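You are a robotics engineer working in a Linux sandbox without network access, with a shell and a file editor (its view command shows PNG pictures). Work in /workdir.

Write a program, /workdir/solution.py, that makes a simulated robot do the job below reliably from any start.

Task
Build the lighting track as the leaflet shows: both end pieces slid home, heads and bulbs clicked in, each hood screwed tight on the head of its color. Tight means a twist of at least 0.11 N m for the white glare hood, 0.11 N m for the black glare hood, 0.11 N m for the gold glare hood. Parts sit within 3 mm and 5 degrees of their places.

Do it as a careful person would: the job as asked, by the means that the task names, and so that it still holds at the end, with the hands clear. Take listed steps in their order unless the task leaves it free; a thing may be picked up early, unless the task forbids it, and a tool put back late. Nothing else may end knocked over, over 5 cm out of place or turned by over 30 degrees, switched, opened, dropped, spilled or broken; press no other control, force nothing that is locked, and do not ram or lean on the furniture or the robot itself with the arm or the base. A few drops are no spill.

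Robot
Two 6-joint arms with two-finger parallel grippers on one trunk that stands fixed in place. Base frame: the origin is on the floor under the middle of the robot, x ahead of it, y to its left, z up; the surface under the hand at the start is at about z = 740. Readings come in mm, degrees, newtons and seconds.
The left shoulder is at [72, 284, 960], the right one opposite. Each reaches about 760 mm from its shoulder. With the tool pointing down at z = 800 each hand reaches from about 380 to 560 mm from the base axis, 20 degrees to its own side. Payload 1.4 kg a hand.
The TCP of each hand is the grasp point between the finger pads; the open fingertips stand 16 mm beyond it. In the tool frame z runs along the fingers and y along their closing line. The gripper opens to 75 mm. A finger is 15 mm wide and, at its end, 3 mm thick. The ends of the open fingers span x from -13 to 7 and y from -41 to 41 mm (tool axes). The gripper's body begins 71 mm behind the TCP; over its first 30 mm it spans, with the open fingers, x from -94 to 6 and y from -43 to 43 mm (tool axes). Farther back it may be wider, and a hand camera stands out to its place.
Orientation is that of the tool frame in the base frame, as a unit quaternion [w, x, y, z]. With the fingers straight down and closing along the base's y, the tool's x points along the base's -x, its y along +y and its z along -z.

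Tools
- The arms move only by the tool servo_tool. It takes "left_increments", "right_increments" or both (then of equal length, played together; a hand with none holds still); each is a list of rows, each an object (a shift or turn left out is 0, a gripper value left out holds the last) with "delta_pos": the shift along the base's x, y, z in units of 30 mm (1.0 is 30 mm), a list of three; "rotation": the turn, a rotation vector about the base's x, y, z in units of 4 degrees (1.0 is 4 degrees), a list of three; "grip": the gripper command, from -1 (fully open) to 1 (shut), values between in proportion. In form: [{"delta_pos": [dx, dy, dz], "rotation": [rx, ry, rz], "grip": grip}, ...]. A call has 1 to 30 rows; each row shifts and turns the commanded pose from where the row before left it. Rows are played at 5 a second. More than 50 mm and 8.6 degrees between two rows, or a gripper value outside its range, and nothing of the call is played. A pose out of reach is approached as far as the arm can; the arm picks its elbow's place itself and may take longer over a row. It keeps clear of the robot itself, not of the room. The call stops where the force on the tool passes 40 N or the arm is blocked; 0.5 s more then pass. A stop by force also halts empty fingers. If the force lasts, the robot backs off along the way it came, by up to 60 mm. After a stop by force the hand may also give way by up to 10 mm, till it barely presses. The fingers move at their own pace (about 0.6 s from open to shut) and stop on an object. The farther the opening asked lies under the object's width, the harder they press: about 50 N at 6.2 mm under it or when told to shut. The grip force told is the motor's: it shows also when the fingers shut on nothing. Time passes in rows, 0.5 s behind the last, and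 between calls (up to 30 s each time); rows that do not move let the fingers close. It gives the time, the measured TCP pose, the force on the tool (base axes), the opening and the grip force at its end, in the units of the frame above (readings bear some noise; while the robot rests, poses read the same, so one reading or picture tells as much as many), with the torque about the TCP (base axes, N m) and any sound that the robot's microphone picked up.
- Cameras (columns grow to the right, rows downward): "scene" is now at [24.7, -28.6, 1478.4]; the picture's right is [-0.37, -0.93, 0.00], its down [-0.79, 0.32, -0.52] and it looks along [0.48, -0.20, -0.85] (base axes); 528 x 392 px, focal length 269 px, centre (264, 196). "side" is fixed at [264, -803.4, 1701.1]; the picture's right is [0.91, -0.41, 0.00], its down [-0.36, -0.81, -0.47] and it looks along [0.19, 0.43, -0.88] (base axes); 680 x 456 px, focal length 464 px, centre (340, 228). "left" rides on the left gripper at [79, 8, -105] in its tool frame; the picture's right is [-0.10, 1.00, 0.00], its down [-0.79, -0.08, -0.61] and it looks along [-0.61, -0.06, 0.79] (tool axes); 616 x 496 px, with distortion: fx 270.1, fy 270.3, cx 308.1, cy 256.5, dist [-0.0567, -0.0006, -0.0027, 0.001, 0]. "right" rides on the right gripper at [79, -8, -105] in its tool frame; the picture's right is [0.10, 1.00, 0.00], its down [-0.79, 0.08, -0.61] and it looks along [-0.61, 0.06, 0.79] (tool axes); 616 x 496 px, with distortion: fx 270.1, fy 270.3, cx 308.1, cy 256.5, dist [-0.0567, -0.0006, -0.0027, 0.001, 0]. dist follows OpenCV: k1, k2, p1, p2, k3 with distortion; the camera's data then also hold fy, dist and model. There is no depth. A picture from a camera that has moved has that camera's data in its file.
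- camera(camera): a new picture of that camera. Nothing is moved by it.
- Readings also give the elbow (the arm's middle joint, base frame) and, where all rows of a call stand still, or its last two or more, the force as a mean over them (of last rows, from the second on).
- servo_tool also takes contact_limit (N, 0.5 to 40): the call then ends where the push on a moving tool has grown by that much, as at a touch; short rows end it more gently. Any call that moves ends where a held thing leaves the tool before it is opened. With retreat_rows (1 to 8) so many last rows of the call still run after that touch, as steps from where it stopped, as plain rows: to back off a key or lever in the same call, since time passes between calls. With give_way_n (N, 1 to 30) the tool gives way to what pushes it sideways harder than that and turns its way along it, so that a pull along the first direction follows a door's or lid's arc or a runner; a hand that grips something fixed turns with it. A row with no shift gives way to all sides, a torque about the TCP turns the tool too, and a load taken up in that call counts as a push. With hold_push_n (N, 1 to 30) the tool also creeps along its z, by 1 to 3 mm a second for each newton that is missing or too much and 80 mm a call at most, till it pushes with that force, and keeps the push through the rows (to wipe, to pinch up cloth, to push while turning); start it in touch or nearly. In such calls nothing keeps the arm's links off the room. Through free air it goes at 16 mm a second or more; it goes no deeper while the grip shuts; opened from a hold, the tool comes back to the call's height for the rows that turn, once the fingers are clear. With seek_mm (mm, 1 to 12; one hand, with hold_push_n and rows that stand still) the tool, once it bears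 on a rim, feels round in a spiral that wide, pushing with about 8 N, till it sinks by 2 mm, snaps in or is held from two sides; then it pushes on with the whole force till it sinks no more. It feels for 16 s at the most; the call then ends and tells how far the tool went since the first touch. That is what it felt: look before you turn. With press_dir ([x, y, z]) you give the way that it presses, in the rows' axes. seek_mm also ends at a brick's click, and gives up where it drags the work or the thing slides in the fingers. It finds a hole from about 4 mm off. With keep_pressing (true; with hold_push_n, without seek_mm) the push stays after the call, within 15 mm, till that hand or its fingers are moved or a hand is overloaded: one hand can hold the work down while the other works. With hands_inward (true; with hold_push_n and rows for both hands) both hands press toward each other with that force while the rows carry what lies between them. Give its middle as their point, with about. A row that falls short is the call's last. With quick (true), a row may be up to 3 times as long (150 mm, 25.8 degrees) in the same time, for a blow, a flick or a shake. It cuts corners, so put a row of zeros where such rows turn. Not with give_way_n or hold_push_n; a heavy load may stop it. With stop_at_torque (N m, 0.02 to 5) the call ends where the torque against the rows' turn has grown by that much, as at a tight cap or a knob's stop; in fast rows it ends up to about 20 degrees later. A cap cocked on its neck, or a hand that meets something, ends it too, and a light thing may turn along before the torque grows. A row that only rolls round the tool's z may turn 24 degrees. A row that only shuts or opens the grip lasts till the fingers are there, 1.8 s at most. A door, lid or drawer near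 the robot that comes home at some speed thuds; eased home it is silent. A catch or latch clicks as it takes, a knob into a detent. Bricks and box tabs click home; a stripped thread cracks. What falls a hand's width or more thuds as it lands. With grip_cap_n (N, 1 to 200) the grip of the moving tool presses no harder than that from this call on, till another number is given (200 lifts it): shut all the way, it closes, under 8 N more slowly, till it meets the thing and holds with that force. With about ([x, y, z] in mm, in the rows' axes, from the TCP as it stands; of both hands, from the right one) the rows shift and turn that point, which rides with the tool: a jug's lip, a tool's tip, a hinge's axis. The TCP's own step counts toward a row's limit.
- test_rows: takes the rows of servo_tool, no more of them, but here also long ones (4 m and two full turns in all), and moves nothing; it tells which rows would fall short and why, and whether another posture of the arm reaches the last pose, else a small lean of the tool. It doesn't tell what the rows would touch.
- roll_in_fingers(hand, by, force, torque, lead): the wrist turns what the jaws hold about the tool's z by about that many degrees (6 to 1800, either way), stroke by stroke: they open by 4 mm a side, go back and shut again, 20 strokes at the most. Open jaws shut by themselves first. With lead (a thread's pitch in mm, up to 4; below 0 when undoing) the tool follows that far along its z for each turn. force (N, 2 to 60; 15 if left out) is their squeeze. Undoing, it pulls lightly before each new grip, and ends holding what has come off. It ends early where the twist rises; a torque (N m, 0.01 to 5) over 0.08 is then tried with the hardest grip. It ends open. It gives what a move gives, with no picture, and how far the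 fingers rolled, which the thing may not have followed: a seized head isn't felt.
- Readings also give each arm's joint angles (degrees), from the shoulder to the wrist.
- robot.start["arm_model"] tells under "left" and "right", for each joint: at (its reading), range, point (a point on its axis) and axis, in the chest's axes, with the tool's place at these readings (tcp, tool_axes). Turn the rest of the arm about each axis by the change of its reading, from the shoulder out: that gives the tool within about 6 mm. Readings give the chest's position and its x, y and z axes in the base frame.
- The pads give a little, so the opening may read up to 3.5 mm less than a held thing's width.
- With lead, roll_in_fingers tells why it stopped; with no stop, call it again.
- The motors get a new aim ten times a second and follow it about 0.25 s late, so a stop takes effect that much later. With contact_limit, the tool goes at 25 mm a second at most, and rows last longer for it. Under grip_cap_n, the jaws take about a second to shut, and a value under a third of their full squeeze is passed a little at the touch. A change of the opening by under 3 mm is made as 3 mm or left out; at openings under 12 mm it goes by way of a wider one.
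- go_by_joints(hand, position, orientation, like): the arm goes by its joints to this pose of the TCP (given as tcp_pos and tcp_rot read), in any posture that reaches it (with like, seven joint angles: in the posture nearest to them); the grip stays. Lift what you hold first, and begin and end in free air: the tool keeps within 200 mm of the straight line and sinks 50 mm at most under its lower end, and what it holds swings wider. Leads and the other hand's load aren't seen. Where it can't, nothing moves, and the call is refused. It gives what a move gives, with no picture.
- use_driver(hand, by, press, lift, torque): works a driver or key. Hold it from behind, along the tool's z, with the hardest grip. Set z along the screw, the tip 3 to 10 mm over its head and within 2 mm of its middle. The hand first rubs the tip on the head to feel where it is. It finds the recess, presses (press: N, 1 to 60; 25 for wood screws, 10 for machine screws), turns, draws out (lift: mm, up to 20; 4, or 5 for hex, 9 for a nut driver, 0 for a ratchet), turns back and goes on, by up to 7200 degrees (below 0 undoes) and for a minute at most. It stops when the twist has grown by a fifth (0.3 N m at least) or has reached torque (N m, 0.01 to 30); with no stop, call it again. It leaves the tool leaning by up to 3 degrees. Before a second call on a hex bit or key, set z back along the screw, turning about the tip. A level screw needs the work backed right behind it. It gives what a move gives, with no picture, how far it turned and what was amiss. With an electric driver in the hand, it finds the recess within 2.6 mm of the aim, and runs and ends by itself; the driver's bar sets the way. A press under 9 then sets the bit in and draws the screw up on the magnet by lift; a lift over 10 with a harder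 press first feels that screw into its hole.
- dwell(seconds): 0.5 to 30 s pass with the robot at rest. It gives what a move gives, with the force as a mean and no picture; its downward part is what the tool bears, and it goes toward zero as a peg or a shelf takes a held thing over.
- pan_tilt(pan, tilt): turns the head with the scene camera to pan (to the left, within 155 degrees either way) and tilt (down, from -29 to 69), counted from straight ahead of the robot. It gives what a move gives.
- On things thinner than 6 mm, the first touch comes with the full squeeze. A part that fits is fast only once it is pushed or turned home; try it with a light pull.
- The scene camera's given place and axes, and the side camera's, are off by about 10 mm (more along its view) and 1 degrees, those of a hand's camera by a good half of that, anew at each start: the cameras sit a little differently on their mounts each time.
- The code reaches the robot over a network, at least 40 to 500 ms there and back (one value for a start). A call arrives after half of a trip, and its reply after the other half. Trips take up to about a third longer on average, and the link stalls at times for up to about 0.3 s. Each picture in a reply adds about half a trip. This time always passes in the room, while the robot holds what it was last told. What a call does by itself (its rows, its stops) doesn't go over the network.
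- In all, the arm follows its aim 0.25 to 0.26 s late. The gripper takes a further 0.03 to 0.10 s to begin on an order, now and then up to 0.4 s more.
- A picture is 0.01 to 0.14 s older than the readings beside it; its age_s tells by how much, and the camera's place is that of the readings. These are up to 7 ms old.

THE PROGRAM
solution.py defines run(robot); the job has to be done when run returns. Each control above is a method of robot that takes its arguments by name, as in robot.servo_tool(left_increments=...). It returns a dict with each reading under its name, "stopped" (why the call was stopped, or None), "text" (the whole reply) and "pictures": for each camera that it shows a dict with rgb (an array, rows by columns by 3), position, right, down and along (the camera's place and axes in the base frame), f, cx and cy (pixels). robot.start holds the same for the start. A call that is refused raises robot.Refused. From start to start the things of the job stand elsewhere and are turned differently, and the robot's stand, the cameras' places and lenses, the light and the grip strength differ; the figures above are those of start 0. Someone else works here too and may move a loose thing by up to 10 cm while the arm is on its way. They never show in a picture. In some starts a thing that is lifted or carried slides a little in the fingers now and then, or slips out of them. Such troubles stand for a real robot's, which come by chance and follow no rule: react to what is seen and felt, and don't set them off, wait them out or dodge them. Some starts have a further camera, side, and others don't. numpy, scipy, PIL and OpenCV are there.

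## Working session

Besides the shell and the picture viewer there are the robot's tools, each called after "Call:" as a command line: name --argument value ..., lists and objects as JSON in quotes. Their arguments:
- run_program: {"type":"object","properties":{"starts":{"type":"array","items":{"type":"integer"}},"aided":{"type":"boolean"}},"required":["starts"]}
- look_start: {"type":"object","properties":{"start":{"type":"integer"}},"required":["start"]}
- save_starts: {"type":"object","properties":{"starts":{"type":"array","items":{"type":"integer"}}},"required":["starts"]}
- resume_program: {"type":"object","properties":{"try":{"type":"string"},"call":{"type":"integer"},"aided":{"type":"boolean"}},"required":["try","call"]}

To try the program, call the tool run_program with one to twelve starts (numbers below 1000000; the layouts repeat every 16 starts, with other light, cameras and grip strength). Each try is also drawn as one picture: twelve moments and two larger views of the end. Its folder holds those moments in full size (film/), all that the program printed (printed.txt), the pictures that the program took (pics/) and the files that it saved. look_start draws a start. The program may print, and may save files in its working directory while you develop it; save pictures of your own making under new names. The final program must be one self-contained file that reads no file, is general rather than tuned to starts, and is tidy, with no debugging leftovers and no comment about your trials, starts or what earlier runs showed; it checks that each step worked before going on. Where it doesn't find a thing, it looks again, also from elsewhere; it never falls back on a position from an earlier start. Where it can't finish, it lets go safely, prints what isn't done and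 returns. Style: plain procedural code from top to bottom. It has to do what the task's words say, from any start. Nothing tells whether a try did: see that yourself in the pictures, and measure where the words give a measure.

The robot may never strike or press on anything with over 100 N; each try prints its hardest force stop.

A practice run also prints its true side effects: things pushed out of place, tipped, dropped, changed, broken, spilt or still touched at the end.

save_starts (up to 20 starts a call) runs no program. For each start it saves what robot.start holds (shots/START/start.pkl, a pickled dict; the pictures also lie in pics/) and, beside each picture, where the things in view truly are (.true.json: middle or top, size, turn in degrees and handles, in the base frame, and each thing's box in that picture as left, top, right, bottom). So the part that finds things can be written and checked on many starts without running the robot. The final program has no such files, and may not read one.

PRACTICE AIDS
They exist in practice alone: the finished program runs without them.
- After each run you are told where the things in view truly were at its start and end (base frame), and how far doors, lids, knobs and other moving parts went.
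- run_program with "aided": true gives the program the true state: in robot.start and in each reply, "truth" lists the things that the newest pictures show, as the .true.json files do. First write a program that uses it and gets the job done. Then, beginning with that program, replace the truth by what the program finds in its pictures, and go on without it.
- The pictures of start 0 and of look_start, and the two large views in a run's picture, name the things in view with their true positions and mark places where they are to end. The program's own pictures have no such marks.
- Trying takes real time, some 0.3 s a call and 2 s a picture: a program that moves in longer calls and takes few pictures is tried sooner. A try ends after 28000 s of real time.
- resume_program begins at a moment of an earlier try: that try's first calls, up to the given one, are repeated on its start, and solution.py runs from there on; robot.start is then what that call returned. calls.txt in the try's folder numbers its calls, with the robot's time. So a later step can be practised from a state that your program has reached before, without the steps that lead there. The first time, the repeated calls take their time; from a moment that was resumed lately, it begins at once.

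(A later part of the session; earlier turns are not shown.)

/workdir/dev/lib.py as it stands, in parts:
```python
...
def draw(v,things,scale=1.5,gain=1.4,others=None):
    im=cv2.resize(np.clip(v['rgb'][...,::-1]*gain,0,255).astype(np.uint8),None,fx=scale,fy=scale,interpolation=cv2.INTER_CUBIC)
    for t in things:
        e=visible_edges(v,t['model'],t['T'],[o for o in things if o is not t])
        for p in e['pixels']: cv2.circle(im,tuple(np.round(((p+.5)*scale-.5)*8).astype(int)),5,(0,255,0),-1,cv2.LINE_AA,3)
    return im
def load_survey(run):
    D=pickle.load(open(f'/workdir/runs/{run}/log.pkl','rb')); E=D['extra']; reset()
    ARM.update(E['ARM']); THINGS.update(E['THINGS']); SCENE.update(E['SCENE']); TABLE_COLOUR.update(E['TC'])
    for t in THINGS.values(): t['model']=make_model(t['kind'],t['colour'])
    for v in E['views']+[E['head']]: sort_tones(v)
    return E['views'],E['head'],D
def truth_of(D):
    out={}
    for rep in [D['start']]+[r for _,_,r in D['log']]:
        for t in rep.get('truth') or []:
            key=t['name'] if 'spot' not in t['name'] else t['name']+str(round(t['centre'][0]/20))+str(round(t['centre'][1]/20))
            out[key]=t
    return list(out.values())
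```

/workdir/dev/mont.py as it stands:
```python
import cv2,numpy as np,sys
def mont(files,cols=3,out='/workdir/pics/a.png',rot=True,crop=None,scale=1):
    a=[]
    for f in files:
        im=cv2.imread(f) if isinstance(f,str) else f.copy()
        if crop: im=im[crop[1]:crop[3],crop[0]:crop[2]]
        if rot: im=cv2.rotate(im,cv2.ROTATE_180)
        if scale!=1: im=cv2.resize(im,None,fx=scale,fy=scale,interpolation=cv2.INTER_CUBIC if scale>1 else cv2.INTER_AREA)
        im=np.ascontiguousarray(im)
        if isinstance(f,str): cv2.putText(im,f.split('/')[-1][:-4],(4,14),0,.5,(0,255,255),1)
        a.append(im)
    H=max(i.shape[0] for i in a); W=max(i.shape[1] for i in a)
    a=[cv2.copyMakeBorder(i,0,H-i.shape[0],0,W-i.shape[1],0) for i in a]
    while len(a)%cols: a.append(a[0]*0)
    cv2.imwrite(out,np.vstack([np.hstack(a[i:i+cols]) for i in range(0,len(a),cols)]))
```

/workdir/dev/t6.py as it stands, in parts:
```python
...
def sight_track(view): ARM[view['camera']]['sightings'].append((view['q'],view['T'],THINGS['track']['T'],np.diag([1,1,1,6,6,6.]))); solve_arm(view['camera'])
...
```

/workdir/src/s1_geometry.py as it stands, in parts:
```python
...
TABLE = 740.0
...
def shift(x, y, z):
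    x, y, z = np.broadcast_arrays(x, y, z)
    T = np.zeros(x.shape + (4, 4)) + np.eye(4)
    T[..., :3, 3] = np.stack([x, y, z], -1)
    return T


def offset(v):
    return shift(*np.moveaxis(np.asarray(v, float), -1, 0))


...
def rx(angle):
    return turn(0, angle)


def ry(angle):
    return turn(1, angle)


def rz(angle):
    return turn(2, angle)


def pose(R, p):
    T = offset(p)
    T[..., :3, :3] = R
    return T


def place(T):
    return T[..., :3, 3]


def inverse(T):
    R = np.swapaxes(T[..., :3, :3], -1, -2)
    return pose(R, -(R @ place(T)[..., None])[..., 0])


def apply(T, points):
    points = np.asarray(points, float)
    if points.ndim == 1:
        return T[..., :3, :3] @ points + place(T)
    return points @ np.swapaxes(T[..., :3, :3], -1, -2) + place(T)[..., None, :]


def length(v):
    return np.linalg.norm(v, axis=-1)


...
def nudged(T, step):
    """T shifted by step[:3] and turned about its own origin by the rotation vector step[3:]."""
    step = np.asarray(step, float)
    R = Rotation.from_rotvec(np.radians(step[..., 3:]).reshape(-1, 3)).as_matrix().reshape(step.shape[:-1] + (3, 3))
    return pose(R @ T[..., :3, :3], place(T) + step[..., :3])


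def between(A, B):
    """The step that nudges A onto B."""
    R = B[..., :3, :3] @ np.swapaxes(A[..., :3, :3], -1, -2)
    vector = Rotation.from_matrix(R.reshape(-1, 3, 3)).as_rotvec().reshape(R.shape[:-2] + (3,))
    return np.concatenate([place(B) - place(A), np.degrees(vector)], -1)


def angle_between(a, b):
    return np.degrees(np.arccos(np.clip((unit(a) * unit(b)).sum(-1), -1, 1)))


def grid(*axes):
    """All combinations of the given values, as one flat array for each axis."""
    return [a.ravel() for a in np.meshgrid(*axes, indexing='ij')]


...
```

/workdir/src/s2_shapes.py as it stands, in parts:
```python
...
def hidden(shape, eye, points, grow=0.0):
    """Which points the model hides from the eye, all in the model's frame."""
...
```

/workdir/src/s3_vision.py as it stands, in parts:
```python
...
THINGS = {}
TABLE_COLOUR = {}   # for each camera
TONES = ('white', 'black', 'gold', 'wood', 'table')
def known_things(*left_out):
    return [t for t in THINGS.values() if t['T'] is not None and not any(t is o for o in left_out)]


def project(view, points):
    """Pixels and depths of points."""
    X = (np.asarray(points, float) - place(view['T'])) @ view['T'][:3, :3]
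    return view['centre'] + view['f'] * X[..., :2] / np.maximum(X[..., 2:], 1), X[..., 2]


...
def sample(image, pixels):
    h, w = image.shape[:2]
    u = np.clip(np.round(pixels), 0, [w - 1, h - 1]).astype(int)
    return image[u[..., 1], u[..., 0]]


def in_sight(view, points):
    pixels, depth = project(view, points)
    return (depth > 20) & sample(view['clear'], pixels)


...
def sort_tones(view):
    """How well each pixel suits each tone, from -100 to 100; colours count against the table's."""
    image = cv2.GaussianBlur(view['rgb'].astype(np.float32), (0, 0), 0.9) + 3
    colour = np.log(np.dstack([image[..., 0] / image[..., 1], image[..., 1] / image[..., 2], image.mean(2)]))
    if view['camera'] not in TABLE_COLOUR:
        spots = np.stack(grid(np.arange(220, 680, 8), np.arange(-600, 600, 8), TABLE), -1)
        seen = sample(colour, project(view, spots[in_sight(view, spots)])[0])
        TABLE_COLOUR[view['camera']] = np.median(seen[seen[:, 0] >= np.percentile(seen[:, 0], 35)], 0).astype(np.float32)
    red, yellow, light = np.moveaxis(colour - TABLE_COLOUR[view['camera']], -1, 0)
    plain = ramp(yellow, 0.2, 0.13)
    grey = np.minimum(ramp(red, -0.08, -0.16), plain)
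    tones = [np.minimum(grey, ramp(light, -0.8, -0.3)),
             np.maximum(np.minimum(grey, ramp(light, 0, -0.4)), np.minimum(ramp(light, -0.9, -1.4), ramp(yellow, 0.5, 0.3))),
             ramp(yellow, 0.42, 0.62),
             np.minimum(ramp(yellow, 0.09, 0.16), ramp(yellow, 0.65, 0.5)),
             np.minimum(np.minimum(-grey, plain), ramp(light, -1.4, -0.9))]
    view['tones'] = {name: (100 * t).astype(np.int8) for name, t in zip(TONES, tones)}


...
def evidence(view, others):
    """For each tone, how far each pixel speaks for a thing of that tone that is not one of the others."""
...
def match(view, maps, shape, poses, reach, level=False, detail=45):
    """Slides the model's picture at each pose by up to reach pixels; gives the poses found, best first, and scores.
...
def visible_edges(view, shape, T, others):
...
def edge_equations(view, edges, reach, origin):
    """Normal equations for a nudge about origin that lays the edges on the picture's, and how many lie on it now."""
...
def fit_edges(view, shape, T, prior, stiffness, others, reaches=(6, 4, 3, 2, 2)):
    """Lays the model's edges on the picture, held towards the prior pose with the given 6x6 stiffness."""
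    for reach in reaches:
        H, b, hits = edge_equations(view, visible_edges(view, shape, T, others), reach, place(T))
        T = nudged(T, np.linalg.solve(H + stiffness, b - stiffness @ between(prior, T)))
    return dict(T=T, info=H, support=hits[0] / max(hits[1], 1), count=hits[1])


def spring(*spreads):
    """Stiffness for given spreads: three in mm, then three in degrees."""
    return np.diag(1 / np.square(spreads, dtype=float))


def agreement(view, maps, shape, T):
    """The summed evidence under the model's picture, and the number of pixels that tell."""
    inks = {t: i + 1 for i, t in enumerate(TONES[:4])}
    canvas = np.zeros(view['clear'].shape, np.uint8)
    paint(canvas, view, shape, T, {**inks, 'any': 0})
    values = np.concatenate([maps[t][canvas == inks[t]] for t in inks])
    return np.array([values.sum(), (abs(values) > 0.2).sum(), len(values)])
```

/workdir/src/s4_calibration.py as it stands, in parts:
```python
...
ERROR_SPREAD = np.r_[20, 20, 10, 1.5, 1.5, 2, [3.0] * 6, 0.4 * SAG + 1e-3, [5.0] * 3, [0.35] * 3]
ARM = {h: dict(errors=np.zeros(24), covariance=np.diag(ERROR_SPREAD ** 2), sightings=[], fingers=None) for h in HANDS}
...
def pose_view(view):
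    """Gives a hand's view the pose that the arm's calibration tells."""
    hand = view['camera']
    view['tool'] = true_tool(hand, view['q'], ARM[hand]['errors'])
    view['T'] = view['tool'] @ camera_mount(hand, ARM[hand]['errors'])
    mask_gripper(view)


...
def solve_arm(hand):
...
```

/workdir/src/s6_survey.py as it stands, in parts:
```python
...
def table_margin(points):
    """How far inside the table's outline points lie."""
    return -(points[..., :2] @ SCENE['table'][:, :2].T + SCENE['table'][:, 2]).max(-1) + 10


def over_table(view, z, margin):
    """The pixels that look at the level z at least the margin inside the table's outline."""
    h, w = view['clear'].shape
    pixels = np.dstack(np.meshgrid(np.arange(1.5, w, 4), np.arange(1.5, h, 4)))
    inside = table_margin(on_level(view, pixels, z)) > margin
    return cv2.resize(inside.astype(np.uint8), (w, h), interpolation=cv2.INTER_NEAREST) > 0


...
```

View /workdir/pics/a.png

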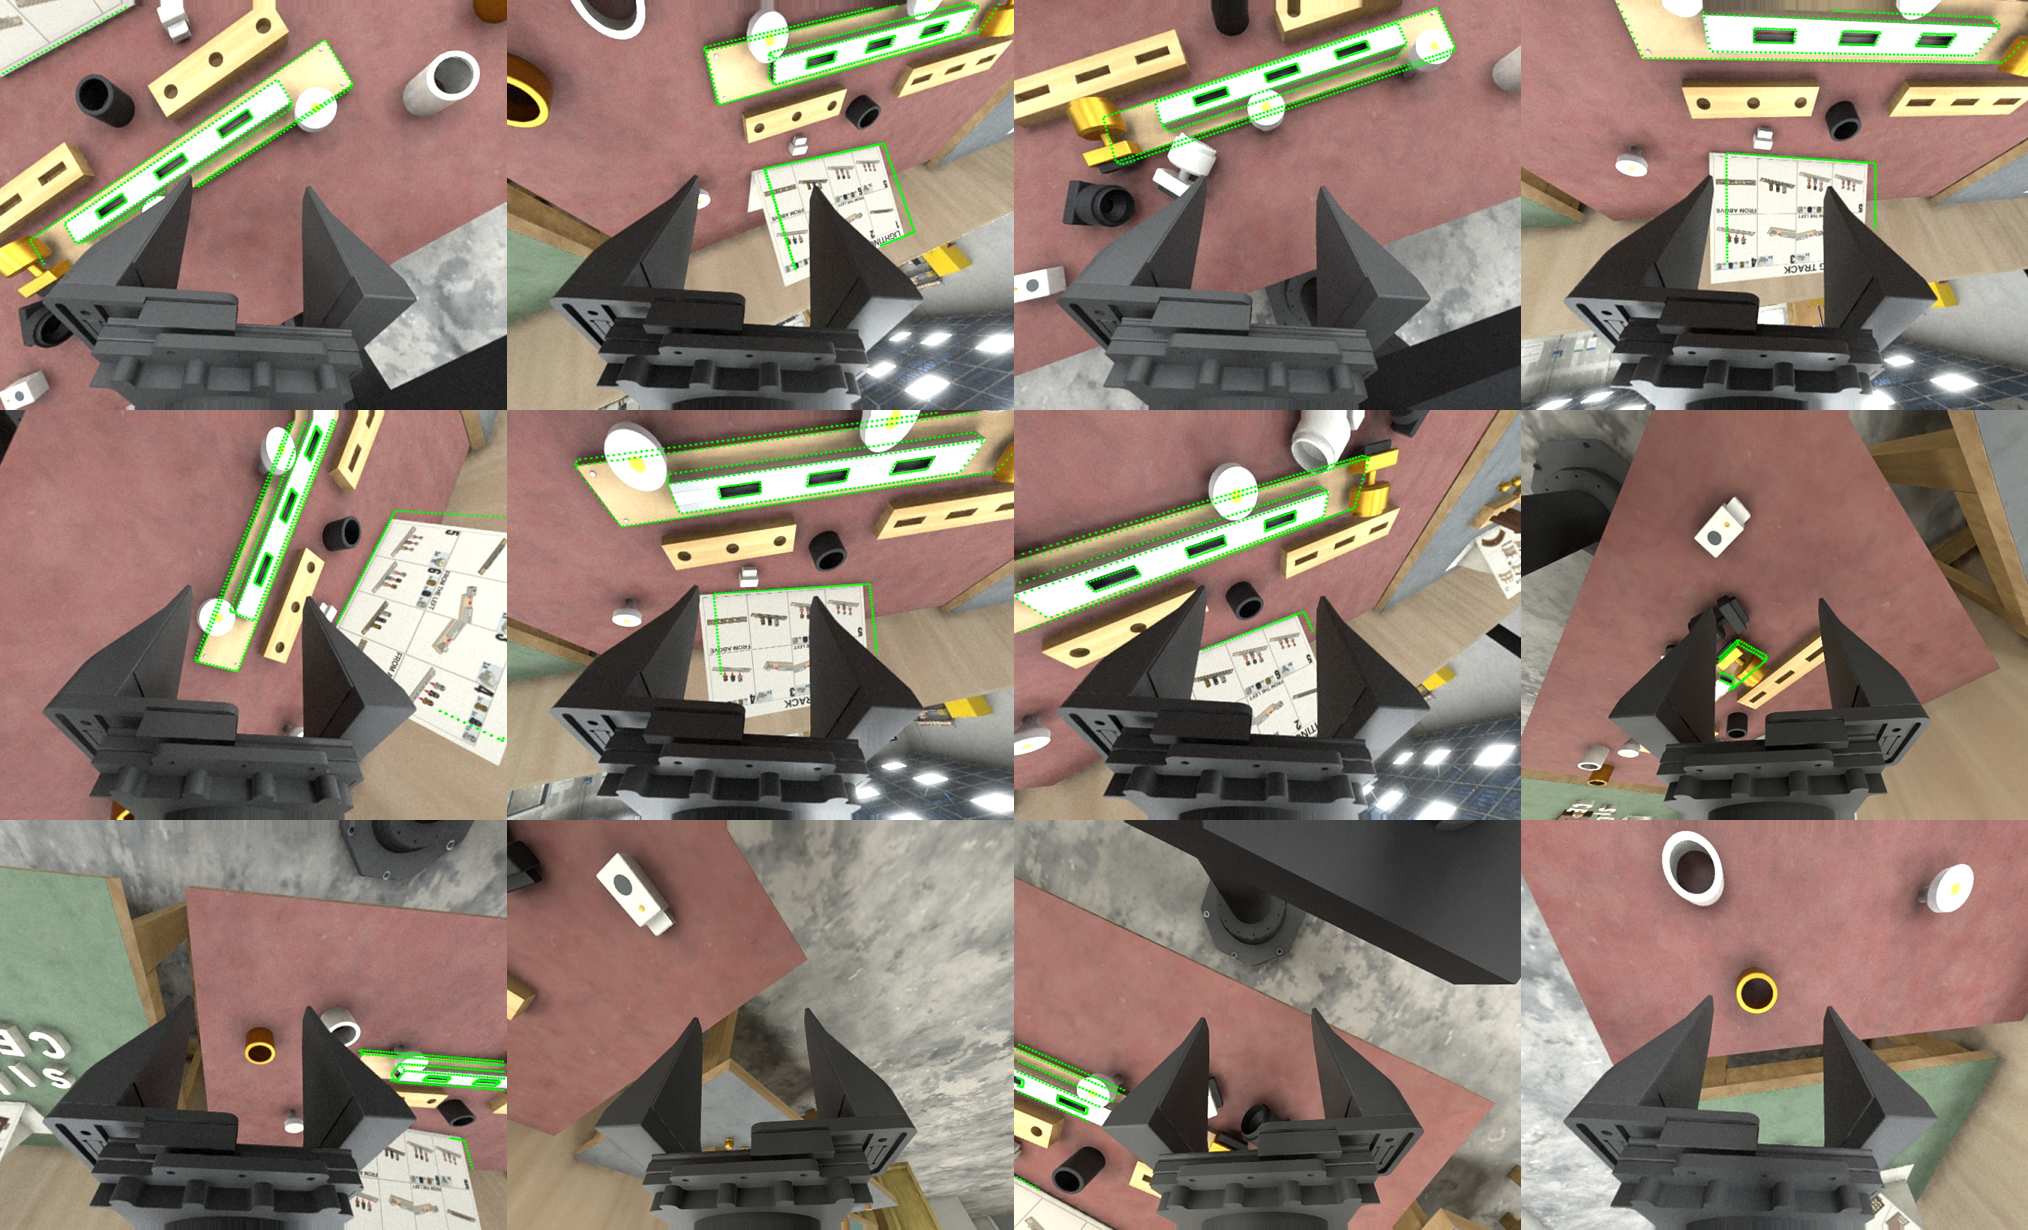

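```bash
cd /workdir && cat > dev/t8.py <<'EOF'
exec(open('/workdir/dev/lib.py').read())
V,H,D=load_survey('007_start8')
used=[s[0] for s in ARM['left']['sightings']]
tr=THINGS['track']
for v in V[:12]:
    f=fit_edges(v,tr['model'],tr['T'],tr['T'],spring(15,15,15,3,3,3),[],(8,6,4,3,2,2))
    print(any(abs(v['q']-u).max()<1e-6 for u in used), round(f['support'],2),f['count'],between(tr['T'],f['T']),place(v['T']))
mont([draw(v,[tr],.75) for v in V[:12]],4,rot=False)
EOF
python dev/t8.py | cut -c1-260
```

```text
False 0.81 528.0 [-1.06 -0.93 -1.06  0.1   0.3  -0.09] [420.34  51.99 984.5 ]
False 0.76 588.0 [-2.22 -2.47 -0.84  0.02  0.47 -0.4 ] [403.14  40.3  987.52]
False 0.76 634.0 [-1.66 -1.21 -0.76  0.01  0.23 -0.3 ] [ 449.38  194.88 1008.22]
False 0.8 594.0 [-1.43 -0.75 -0.27  0.    0.19 -0.05] [ 355.41  -24.69 1021.63]
False 0.78 457.0 [-0.14  0.39 -0.92  0.05  0.25 -0.13] [ 394.31    9.17 1008.98]
False 0.77 634.0 [-0.95  0.05  0.48  0.02  0.3  -0.14] [ 359.46  140.56 1035.56]
False 0.72 634.0 [-1.15  1.31 -1.    0.23  0.51 -0.04] [ 384.42  199.91 1023.28]
False 0.85 521.0 [-1.63 -1.79 -1.77 -0.01  0.18 -0.15] [ 466.04  230.95 1042.7 ]
True 0.82 520.0 [ 0.64 -0.07 -0.43 -0.11  0.16  0.12] [ 450.89   96.68 1038.01]
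True 0.83 598.0 [-0.35 -0.08  0.65  0.05 -0.14 -0.03] [ 395.78   54.84 1054.57]
False 0.92 463.0 [-0.41 -1.28 -0.89 -0.13 -0.08  0.03] [ 546.6   329.34 1029.71]
True 0.7 643.0 [-1.11  0.62  0.48  0.1   0.43 -0.06] [ 392.55  318.12 1036.65]
```

View /workdir/pics/a.png

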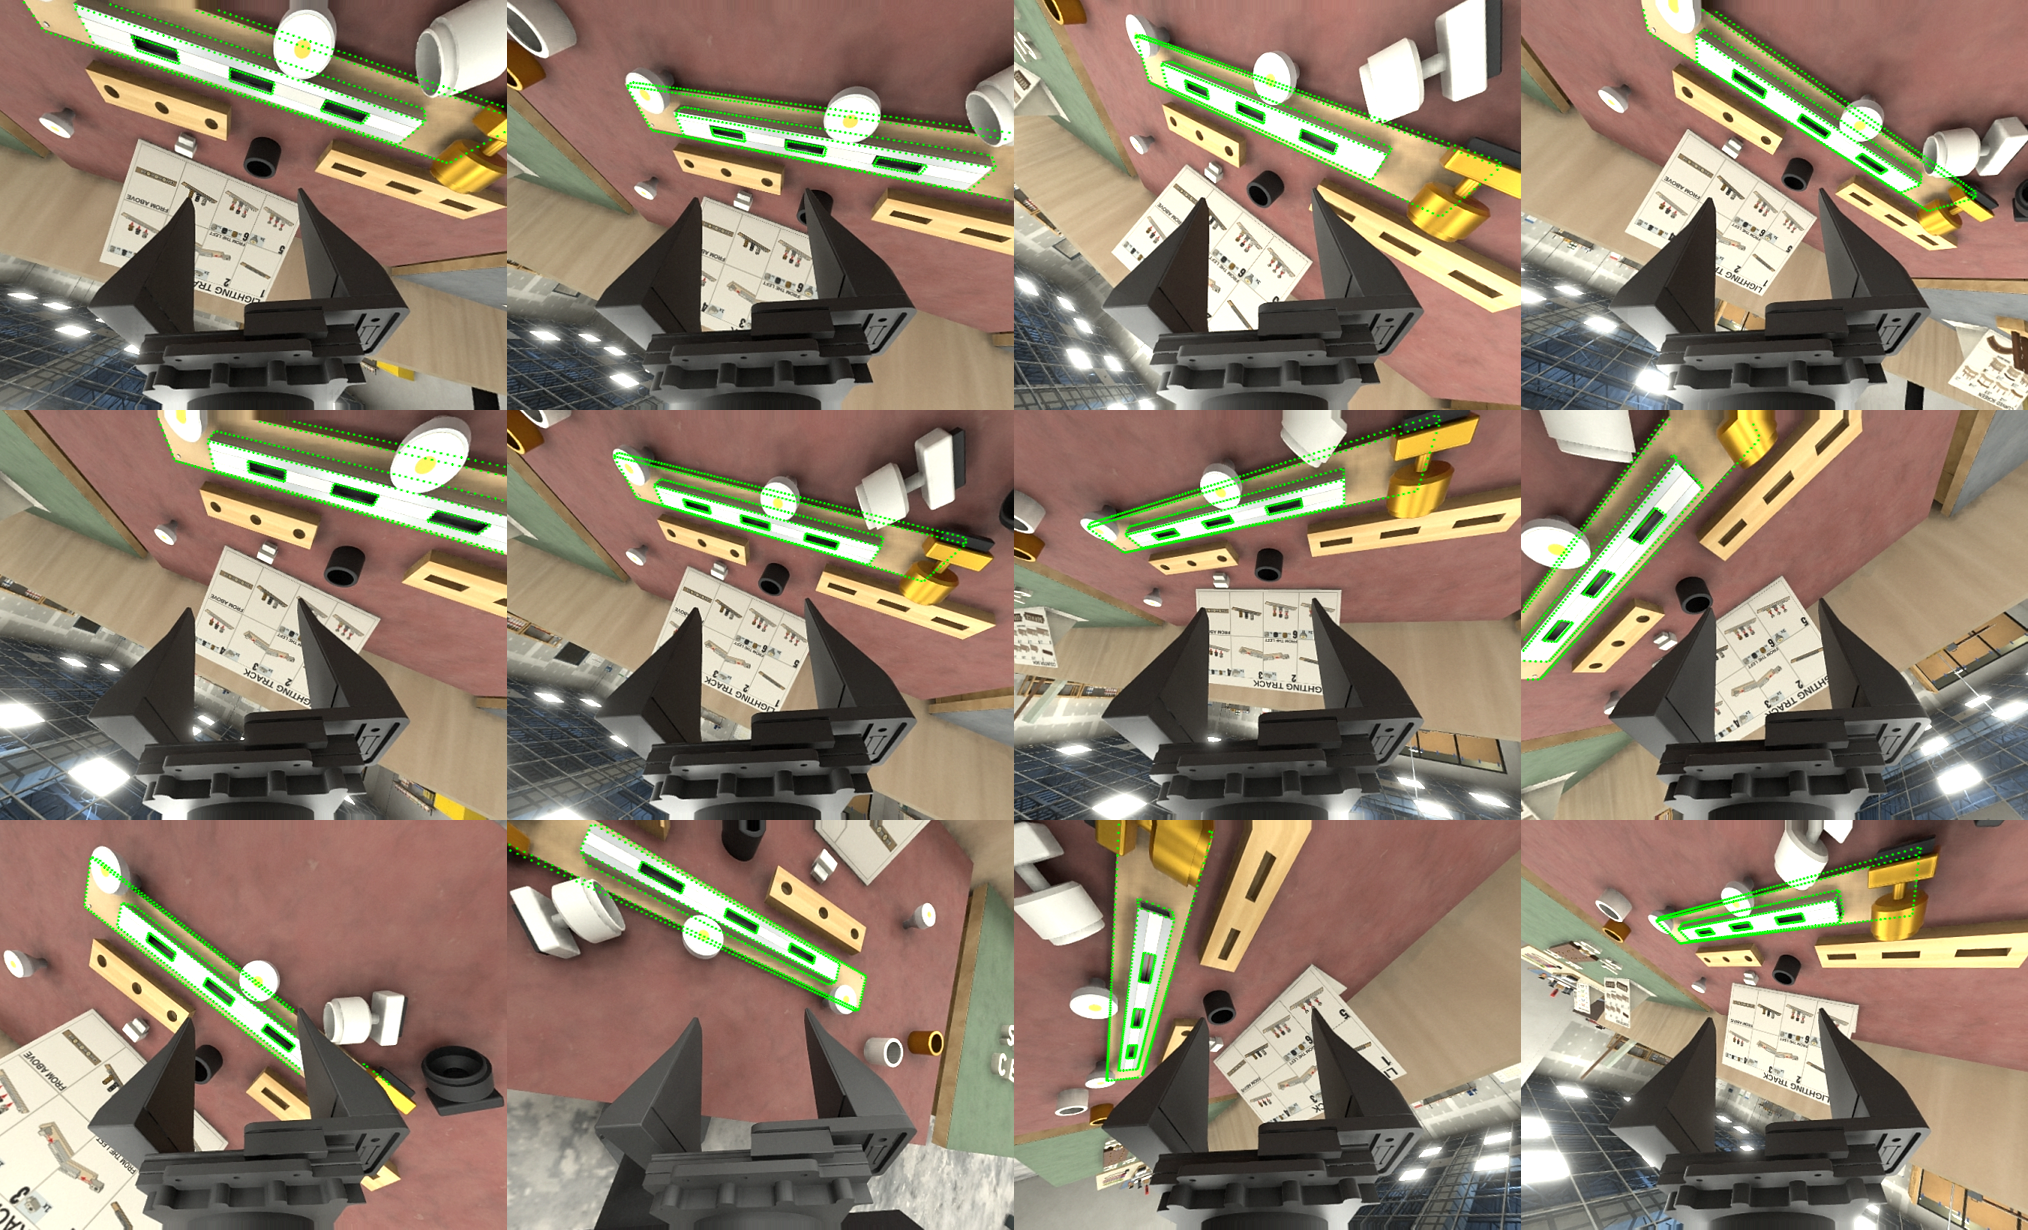

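```bash
cd /workdir && cat > dev/t8.py <<'EOF'
exec(open('/workdir/dev/lib.py').read())
V,H,D=load_survey('007_start8')
tr=THINGS['track']; good=ARM['left']['errors'].copy(); print(good.reshape(4,6), TABLE_COLOUR)
ARM['left'].update(errors=np.zeros(24),covariance=np.diag(ERROR_SPREAD**2),sightings=[])
solve_arm('left'); ims=[]
_fe=fit_edges; F=[]
def fit_edges(*a,**k):
    f=_fe(*a,**k); F.append((a[2],f)); return f
for v in V[:4]:
    pose_view(v); F.clear(); T0=v['T']; ok=sight_track(v); print(ok,[round(f['support'],2) for _,f in F])
    v['T']=T0
    ims.append(draw(v,[dict(tr,T=F[0][0])],.75))
    t=v['tones']; ims.append(cv2.resize(np.clip(np.dstack([t['white'],t['wood'],t['table']]).astype(float)+100,0,255).astype(np.uint8),None,fx=.75,fy=.75))
mont(ims,4,rot=False)
EOF
python dev/t8.py | cut -c1-260
```

```text
[[33.85  7.24 -2.83  0.24 -1.71 -0.61]
 [ 1.39  0.8  -0.09  1.61 -1.34 -0.46]
 [ 0.    0.   -0.01 -0.03 -0.06  0.16]
 [ 3.19  5.34  0.34 -0.43 -0.46 -0.09]] {'scene': array([0.34, 0.05, 4.48], dtype=float32), 'left': array([0.3 , 0.29, 4.32], dtype=float32), 'right': array([0.32, 0.05, 4.57], dtype=float32)}
False [np.float64(0.44), np.float64(0.42), np.float64(0.41), np.float64(0.18)]
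False [np.float64(0.34), np.float64(0.23), np.float64(0.46), np.float64(0.29)]
False [np.float64(0.22), np.float64(0.2), np.float64(0.17), np.float64(0.23)]
False [np.float64(0.23), np.float64(0.22), np.float64(0.24), np.float64(0.32)]
```

View /workdir/pics/a.png

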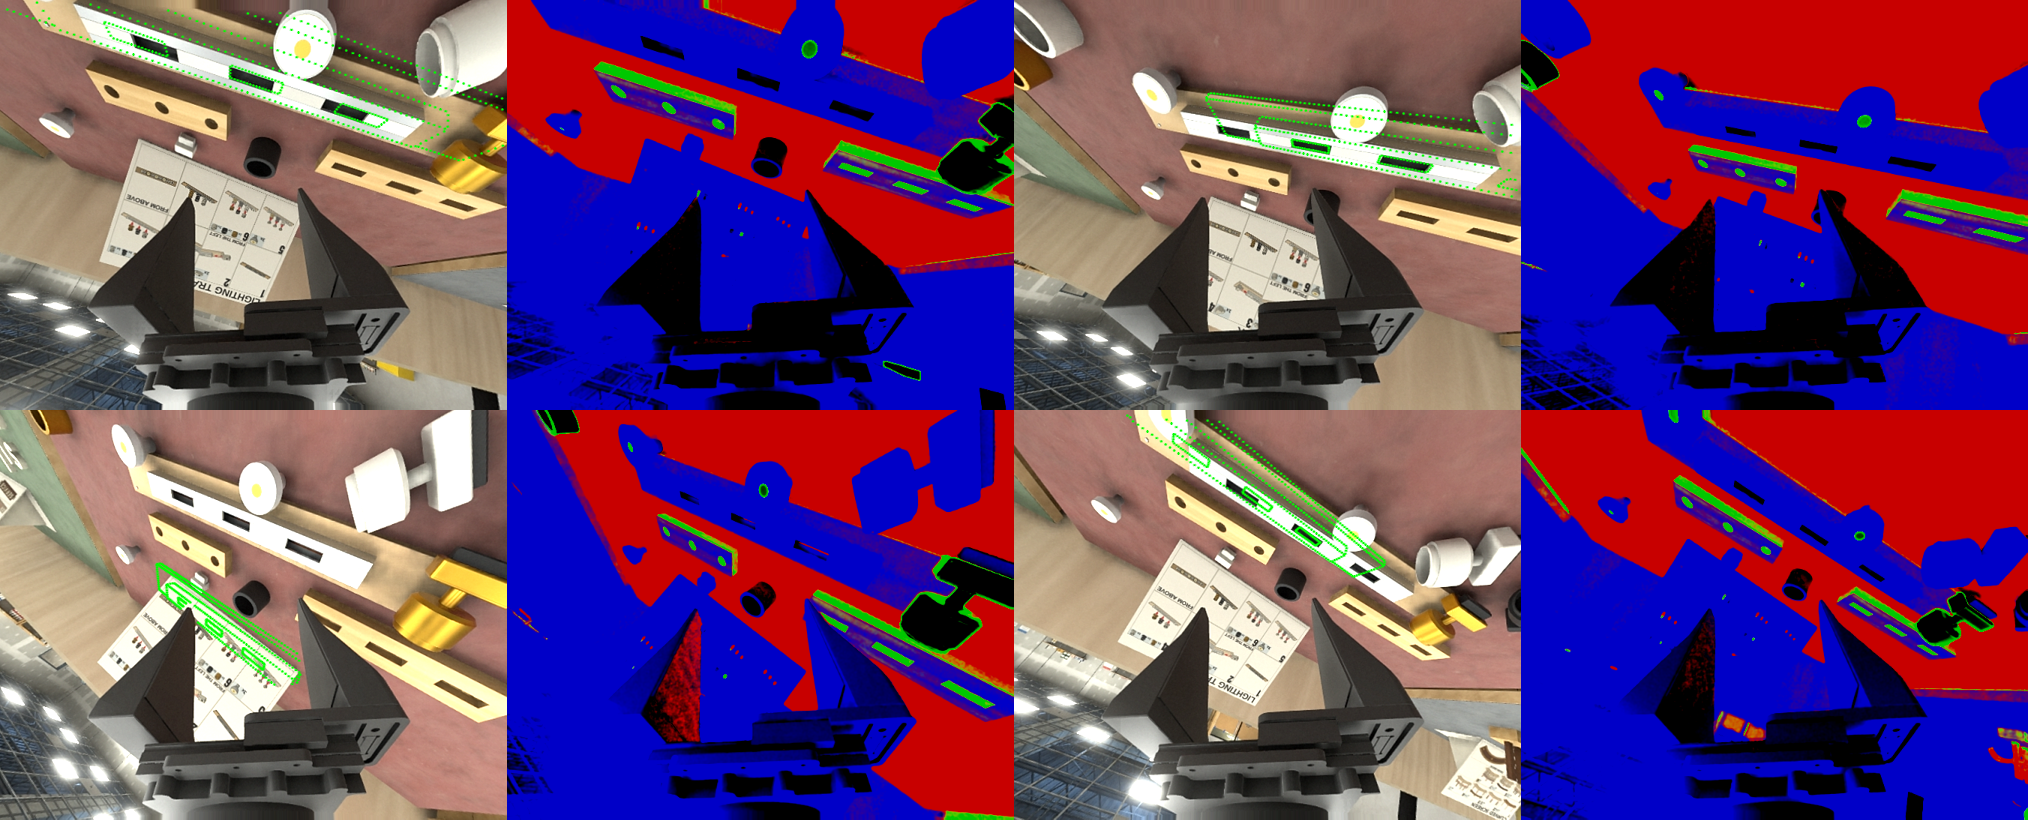

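```bash
cd /workdir && python - <<'EOF'
s=open('src/s3_vision.py').read()
old=s[s.index("        spots = np.stack(grid(np.arange(220, 680, 8)"):s.index("    red, yellow, light =")]
new='''        spots = np.stack(grid(np.arange(220, 800, 8), np.arange(-700, 700, 8), TABLE), -1)
        seen = sample(colour, project(view, spots[in_sight(view, spots)])[0])
        ruddy = seen[:, 0] - seen[:, 1]
        TABLE_COLOUR[view['camera']] = np.median(seen[ruddy > np.percentile(ruddy, 85) - 0.12], 0).astype(np.float32)
'''
s=s.replace(old,new)
s=s.replace('''def spring(*spreads):''','''def fit_jointly(views, shape, T, stiffness, others, reaches=(7, 5, 3, 2, 2)):
    """Like fit_edges for several views, each of which may see the thing a little off, as its camera's pose is."""
    slack, prior, local = spring(1.5, 1.5, 1.5, 0.4, 0.4, 0.4), T, [T] * len(views)
    for reach in reaches:
        terms = [edge_equations(v, visible_edges(v, shape, L, others), reach, place(L)) for v, L in zip(views, local)]
        H, b, hits = (np.array(column) for column in zip(*terms))
        b = b[..., None] + H @ between(T, np.array(local))[..., None]
        give = np.linalg.inv(H + slack)
        info = (slack @ give @ H).sum(0)
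        step = np.linalg.solve(info + stiffness, (slack @ give @ b).sum(0)[:, 0] - stiffness @ between(prior, T))
        local = nudged(T, (give @ (b + slack @ step[:, None]))[..., 0])
        T = nudged(T, step)
    return dict(T=T, info=info, local=local, support=hits[:, 0].sum() / max(hits[:, 1].sum(), 1), count=hits[:, 1].sum())


def spring(*spreads):''')
open('src/s3_vision.py','w').write(s)
EOF
cat > src/s7_finding.py <<'EOF'


# ---------------------------------------------------------------- finding the loose things

RESTS = {   # the ways a thing may lie, the usual one first
    'head block': [rx(0)], 'bulb block': [rx(0)],
    'feed': [rx(0), rx(180), rx(90), rx(-90), ry(-90)],
    'cap': [rx(0), rx(180), rx(90), rx(-90), ry(90)],
    'head': [rx(74), rx(92) @ rz(90), rx(180), rx(58), rx(90), rx(108), rx(75) @ rz(90)],
    'bulb': [rx(0), rx(66.2), rx(180)],
    'hood': [rx(0), rx(90), rx(180)]}
ROUND = ('bulb', 'hood')


def resting(thing, turns):
    """The turned poses, set down on the table at the origin."""
    return shift(0, 0, TABLE - apply(turns, thing['model']['hull'])[..., 2].min(-1)) @ turns


def loose_evidence(view, others):
    """Evidence for things on the table; what lies beyond its edges tells nothing."""
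    if 'zone' not in view:
        view['zone'] = over_table(view, TABLE, 8)
    return {tone: np.where(view['zone'], m, np.minimum(m, 0)) for tone, m in evidence(view, others).items()}


def blobs(views, maps, tone):
    """Places just over the table that show the tone from most sides, the plainest first."""
    x, y = np.meshgrid(np.arange(150, 950, 5.0), np.arange(-1000, 1000, 5.0))
    spots = np.dstack([x, y, 0 * x + TABLE + 18])
    votes, weights = 0, 0.05
    for view, view_maps in zip(views, maps):
        weight = in_sight(view, spots) * (300 / np.maximum(length(spots - place(view['T'])), 300)) ** 3
        votes = votes + weight * np.maximum(sample(view_maps[tone], project(view, spots)[0]), 0)
        weights = weights + weight
    votes = cv2.GaussianBlur(votes / weights * (table_margin(spots) > -15), (0, 0), 1.6)
    peaks = (votes > 0.25) & (votes == cv2.dilate(votes, np.ones((11, 11), np.uint8)))
    return spots[peaks][np.argsort(-votes[peaks])]


def best_views(views, spot, radius, others, count):
    """The indices of the views that show the spot's surroundings best."""
    ball = spot + radius * np.stack(grid((-1, 0, 1), (-1, 0, 1), (-0.3, 0.4)), -1) * 0.7
    marks = []
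    for view in views:
        eye = place(view['T'])
        free = in_sight(view, ball)
        for other in others:
            if free.any() and length(place(other['T']) - spot) < other['model']['radius'] + 150:
                free &= ~hidden(other['model'], apply(inverse(other['T']), eye), apply(inverse(other['T']), ball)) | (ball[:, 2] < spot[2])
        marks.append(free.mean() ** 3 * (eye[2] - spot[2]) / max(length(eye - spot), 220) ** 2)
    return [i for i in np.argsort(marks)[::-1][:count] if marks[i] > 0.12 * max(marks)]


def judge(views, maps, thing, T, others):
    """Fits the thing to the views from the pose T on, and tells how well it then suits them."""
    fit = fit_jointly(views, thing['model'], T, spring(8, 8, 8, 8, 8, 8), others)
    total, telling, _ = np.sum([agreement(view, m, thing['model'], L) * (length(place(view['T']) - place(T)) / view['f']) ** 2
                                for view, m, L in zip(views, maps, fit['local'])], 0)
    lowest = apply(fit['T'], thing['model']['hull'])[:, 2].min() - TABLE
    fit.update(thing=thing, purity=total / max(telling, 1), score=max(total, 0) / len(views) * fit['support'] ** 2)
    fit['good'] = fit['support'] > 0.45 and fit['purity'] > 0.6 and -6 < lowest < 45 and fit['count'] > 25
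    return fit


def try_thing(views, maps, thing, spot, others):
    """The best fit of the thing near the spot."""
    shape, eye = thing['model'], place(views[0]['T'])
    reach = 0.6 * shape['radius'] * views[0]['f'] / length(spot - eye)
    trials = []
    for k, rest in enumerate(RESTS[thing['kind']]):
        upright = thing['kind'] in ROUND and abs(rest[2, 2]) > 0.99
        poses = offset(spot * [1, 1, 0]) @ resting(thing, rz(np.arange(0, 360, 360 if upright else 12.0)) @ rest)
        poses, scores = match(views[0], maps[0], shape, poses, reach, level=True)
        apart = angle_between(poses[:, :3, 0], poses[0, :3, 0]) > 60
        trials += [(scores[i] * (0.93 if k else 1), poses[i]) for i in {0, apart.argmax()}]
    fits = []
    for score, T in sorted(trials, key=lambda trial: -trial[0])[:4]:
        if score > 0.75 * max(trial[0] for trial in trials) > 0:
            raised = offset(np.arange(0, 36, 6)[:, None] * (eye - place(T)) / (eye[2] - T[2, 3])) @ T
            totals = [sum(agreement(view, m, shape, L)[0] for view, m in zip(views[1:3], maps[1:3])) for L in raised]
            fits.append(judge(views, maps, thing, raised[np.argmax(totals * np.linspace(1, 0.95, 6))], others))
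    return max(fits, key=lambda fit: (fit['good'], fit['score']), default=None)


def find_things(views):
    """Looks in the views for all loose things that have no pose."""
    for tone in ('wood', 'gold', 'black', 'white'):
        tried = {}
        while True:
            wanted = {t['kind']: t for t in THINGS.values() if t['T'] is None and t['colour'] == tone and t['kind'] in RESTS}
            if not wanted:
                break
            others = known_things()
            maps = [loose_evidence(view, others) for view in views]
            fits = []
            for spot in blobs(views, maps, tone)[:14]:
                for kind, thing in wanted.items():
                    key = (kind, spot[0], spot[1])
                    if key not in tried:
                        chosen = best_views(views, spot, min(thing['model']['radius'], 70), others, 4)
                        tried[key] = chosen and try_thing([views[i] for i in chosen], [maps[i] for i in chosen], thing, spot, others)
                    if tried[key] and tried[key]['good']:
                        fits.append(tried[key])
            if not fits:
                break
            best = max(fits, key=lambda fit: fit['score'])
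            wanted[best['thing']['kind']].update(T=best['T'], info=best['info'], dbg=best)
            tried = {key: fit for key, fit in tried.items() if length(np.array(key[1:]) - place(best['T'])[:2]) > 100}
EOF
cat >> dev/lib.py <<'EOF'
def compare(D,verbose=True):
    tr=[t for t in truth_of(D) if 'centre' in t]
    alias=lambda n:{'bulb':'spot bulb'}.get(n.split()[0],n.replace(' head',' track head').replace(' hood',' glare hood') if 'block' not in n else n)
    P=[];out=[]
    for t in THINGS.values():
        if t['kind'] in('track',): continue
        c=[u for u in tr if u['name']==alias(t['name'])]
        if t['T'] is None: out.append((t,None)); continue
        if not c: continue
        u=min(c,key=lambda u:length(np.array(u['centre'])-place(t['T']))); out.append((t,u))
        if t['kind']!='leaflet' and length(np.array(u['centre'])-place(t['T']))<60: P.append(np.r_[place(t['T']),u['centre']])
    P=np.array(P); f=lambda p:(apply(shift(p[0],p[1],0)@rz(p[2]),P[:,:3])-P[:,3:])[:,:2].ravel()
    p=least_squares(f,np.zeros(3),loss='soft_l1',f_scale=2).x; F=shift(p[0],p[1],0)@rz(p[2])
    for t,u in out:
        if u is None: print('   MISSING',t['name']); continue
        T=F@t['T']; e=place(T)-u['centre']; tilt=np.degrees(np.arccos(np.clip(T[2,2],-1,1))); yaw=np.degrees(np.arctan2(T[1,0],T[0,0])); d=t.get('dbg',{})
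        dy=0 if t['kind'] in ROUND else (yaw-u['yaw']+90)%180-90 if 'block' in t['kind'] else (yaw-u['yaw']+180)%360-180
        bad=length(e)>4 or (t['kind']!='leaflet' and (abs(tilt-u['tilt'])>3 or abs(dy)>4))
        if verbose or bad: print('  ','BAD' if bad else '   ',f"{t['name']:11s} e={e.round(1)} tilt {tilt:.0f}/{u['tilt']} dyaw {dy:.0f} sup {d.get('support',0):.2f} pur {d.get('purity',0):.2f} sc {d.get('score',0):.0f}")
    return F
EOF
cat > dev/t10.py <<'EOF'
exec(open('/workdir/dev/lib.py').read())
for s in sys.argv[2:]:
    V,H,D=load_survey('007_start'+s); old=dict(TABLE_COLOUR); TABLE_COLOUR.clear()
    for v in V: sort_tones(v)
    t=time.time(); find_things(V); print('start',s,round(time.time()-t),'s'); compare(D,sys.argv[1]=='v')
EOF
python dev/t10.py v 8 0
```

```text
start 8 23 s
   BAD leaflet     e=[-16.3  38.6  -0. ] tilt 64/0 dyaw 0 sup 0.00 pur 0.00 sc 0
   BAD head block  e=[ -1.2 -16.9   1.3] tilt 0/0 dyaw -1 sup 0.52 pur 0.81 sc 5672
   BAD bulb block  e=[144.9  70.2 -13.3] tilt 0/0 dyaw -77 sup 0.87 pur 0.98 sc 12035
       power feed  e=[-0.2 -0.6  0.6] tilt 0/0 dyaw 0 sup 0.88 pur 0.96 sc 4249
       end cap     e=[ 2.  -0.6 -0.2] tilt 2/0 dyaw 0 sup 0.88 pur 0.93 sc 1781
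   MISSING white head
       bulb 1      e=[-1.  -0.2  0.4] tilt 0/0 dyaw 0 sup 0.71 pur 0.95 sc 1334
   MISSING white hood
       black head  e=[-0.1  1.3 -1.1] tilt 74/74 dyaw -0 sup 0.70 pur 0.88 sc 3735
       bulb 2      e=[-0.3  0.5  1.5] tilt 1/0 dyaw 0 sup 0.60 pur 0.94 sc 1337
   MISSING black hood
       gold head   e=[ 2.2 -1.9 -2.3] tilt 73/72 dyaw -1 sup 0.50 pur 0.61 sc 486
   BAD bulb 3      e=[-0.7  2.5  4.6] tilt 2/0 dyaw 0 sup 0.73 pur 0.84 sc 2049
       gold hood   e=[0.3 2.6 2.5] tilt 1/0 dyaw 0 sup 0.53 pur 0.67 sc 722
start 0 16 s
   BAD leaflet     e=[-25.7  -7.2   0. ] tilt 64/0 dyaw 1 sup 0.00 pur 0.00 sc 0
       head block  e=[-0.1 -0.1  1.4] tilt 0/0 dyaw 1 sup 0.86 pur 0.98 sc 13858
   MISSING bulb block
       power feed  e=[ 0.4  0.5 -1.1] tilt 1/0 dyaw -1 sup 0.91 pur 0.97 sc 2624
       end cap     e=[-0.4 -0.6  0.6] tilt 1/0 dyaw 1 sup 0.91 pur 0.94 sc 3059
   MISSING white head
       bulb 1      e=[-0.5  1.1  0.6] tilt 0/0 dyaw 0 sup 0.65 pur 0.89 sc 955
       white hood  e=[ 1.4 -0.3  1.1] tilt 0/0 dyaw 0 sup 0.82 pur 0.95 sc 2176
       black head  e=[ 1.3  2.  -1.1] tilt 74/74 dyaw -0 sup 0.71 pur 0.81 sc 3096
       bulb 2      e=[0.4 0.2 0.3] tilt 0/0 dyaw 0 sup 0.79 pur 0.79 sc 1115
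   MISSING black hood
       gold head   e=[-0.3 -0.7  1. ] tilt 90/90 dyaw -1 sup 0.49 pur 0.62 sc 1166
       bulb 3      e=[-1.6 -0.5  1.1] tilt 0/0 dyaw 0 sup 0.62 pur 0.88 sc 1707
       gold hood   e=[-0.5 -1.1 -0.8] tilt 1/0 dyaw 0 sup 0.79 pur 0.67 sc 1652
```

```bash
cd /workdir && ls src
cat > dev/t11.py <<'EOF'
exec(open('/workdir/dev/lib.py').read())
V,H,D=load_survey('007_start'+sys.argv[1]); TABLE_COLOUR.clear()
for v in V: sort_tones(v)
print(TABLE_COLOUR)
def tonemap(v):
    t=v['tones']; pal=np.array([[255,255,255],[0,0,0],[0,215,255],[60,160,60],[60,60,160]],float)
    w=np.clip(np.dstack([t[k] for k in TONES]).astype(float),0,None)/100
    return np.clip(w@pal+np.clip(1-w.sum(2),0,1)[...,None]*[200,100,100],0,255).astype(np.uint8)
ims=[]
for i in map(int,sys.argv[2:]):
    ims+=[draw(V[i],[],.75,1.3),cv2.resize(tonemap(V[i]),None,fx=.75,fy=.75)]
mont(ims,4,rot=False)
EOF
python dev/t11.py 8 2 8 11 12 14 23
```

```text
s1_geometry.py
s2_shapes.py
s3_vision.py
s4_calibration.py
s5_motion.py
s6_survey.py
s7_finding.py
{'left': array([0.34, 0.09, 4.43], dtype=float32), 'right': array([0.32, 0.05, 4.58], dtype=float32)}
```

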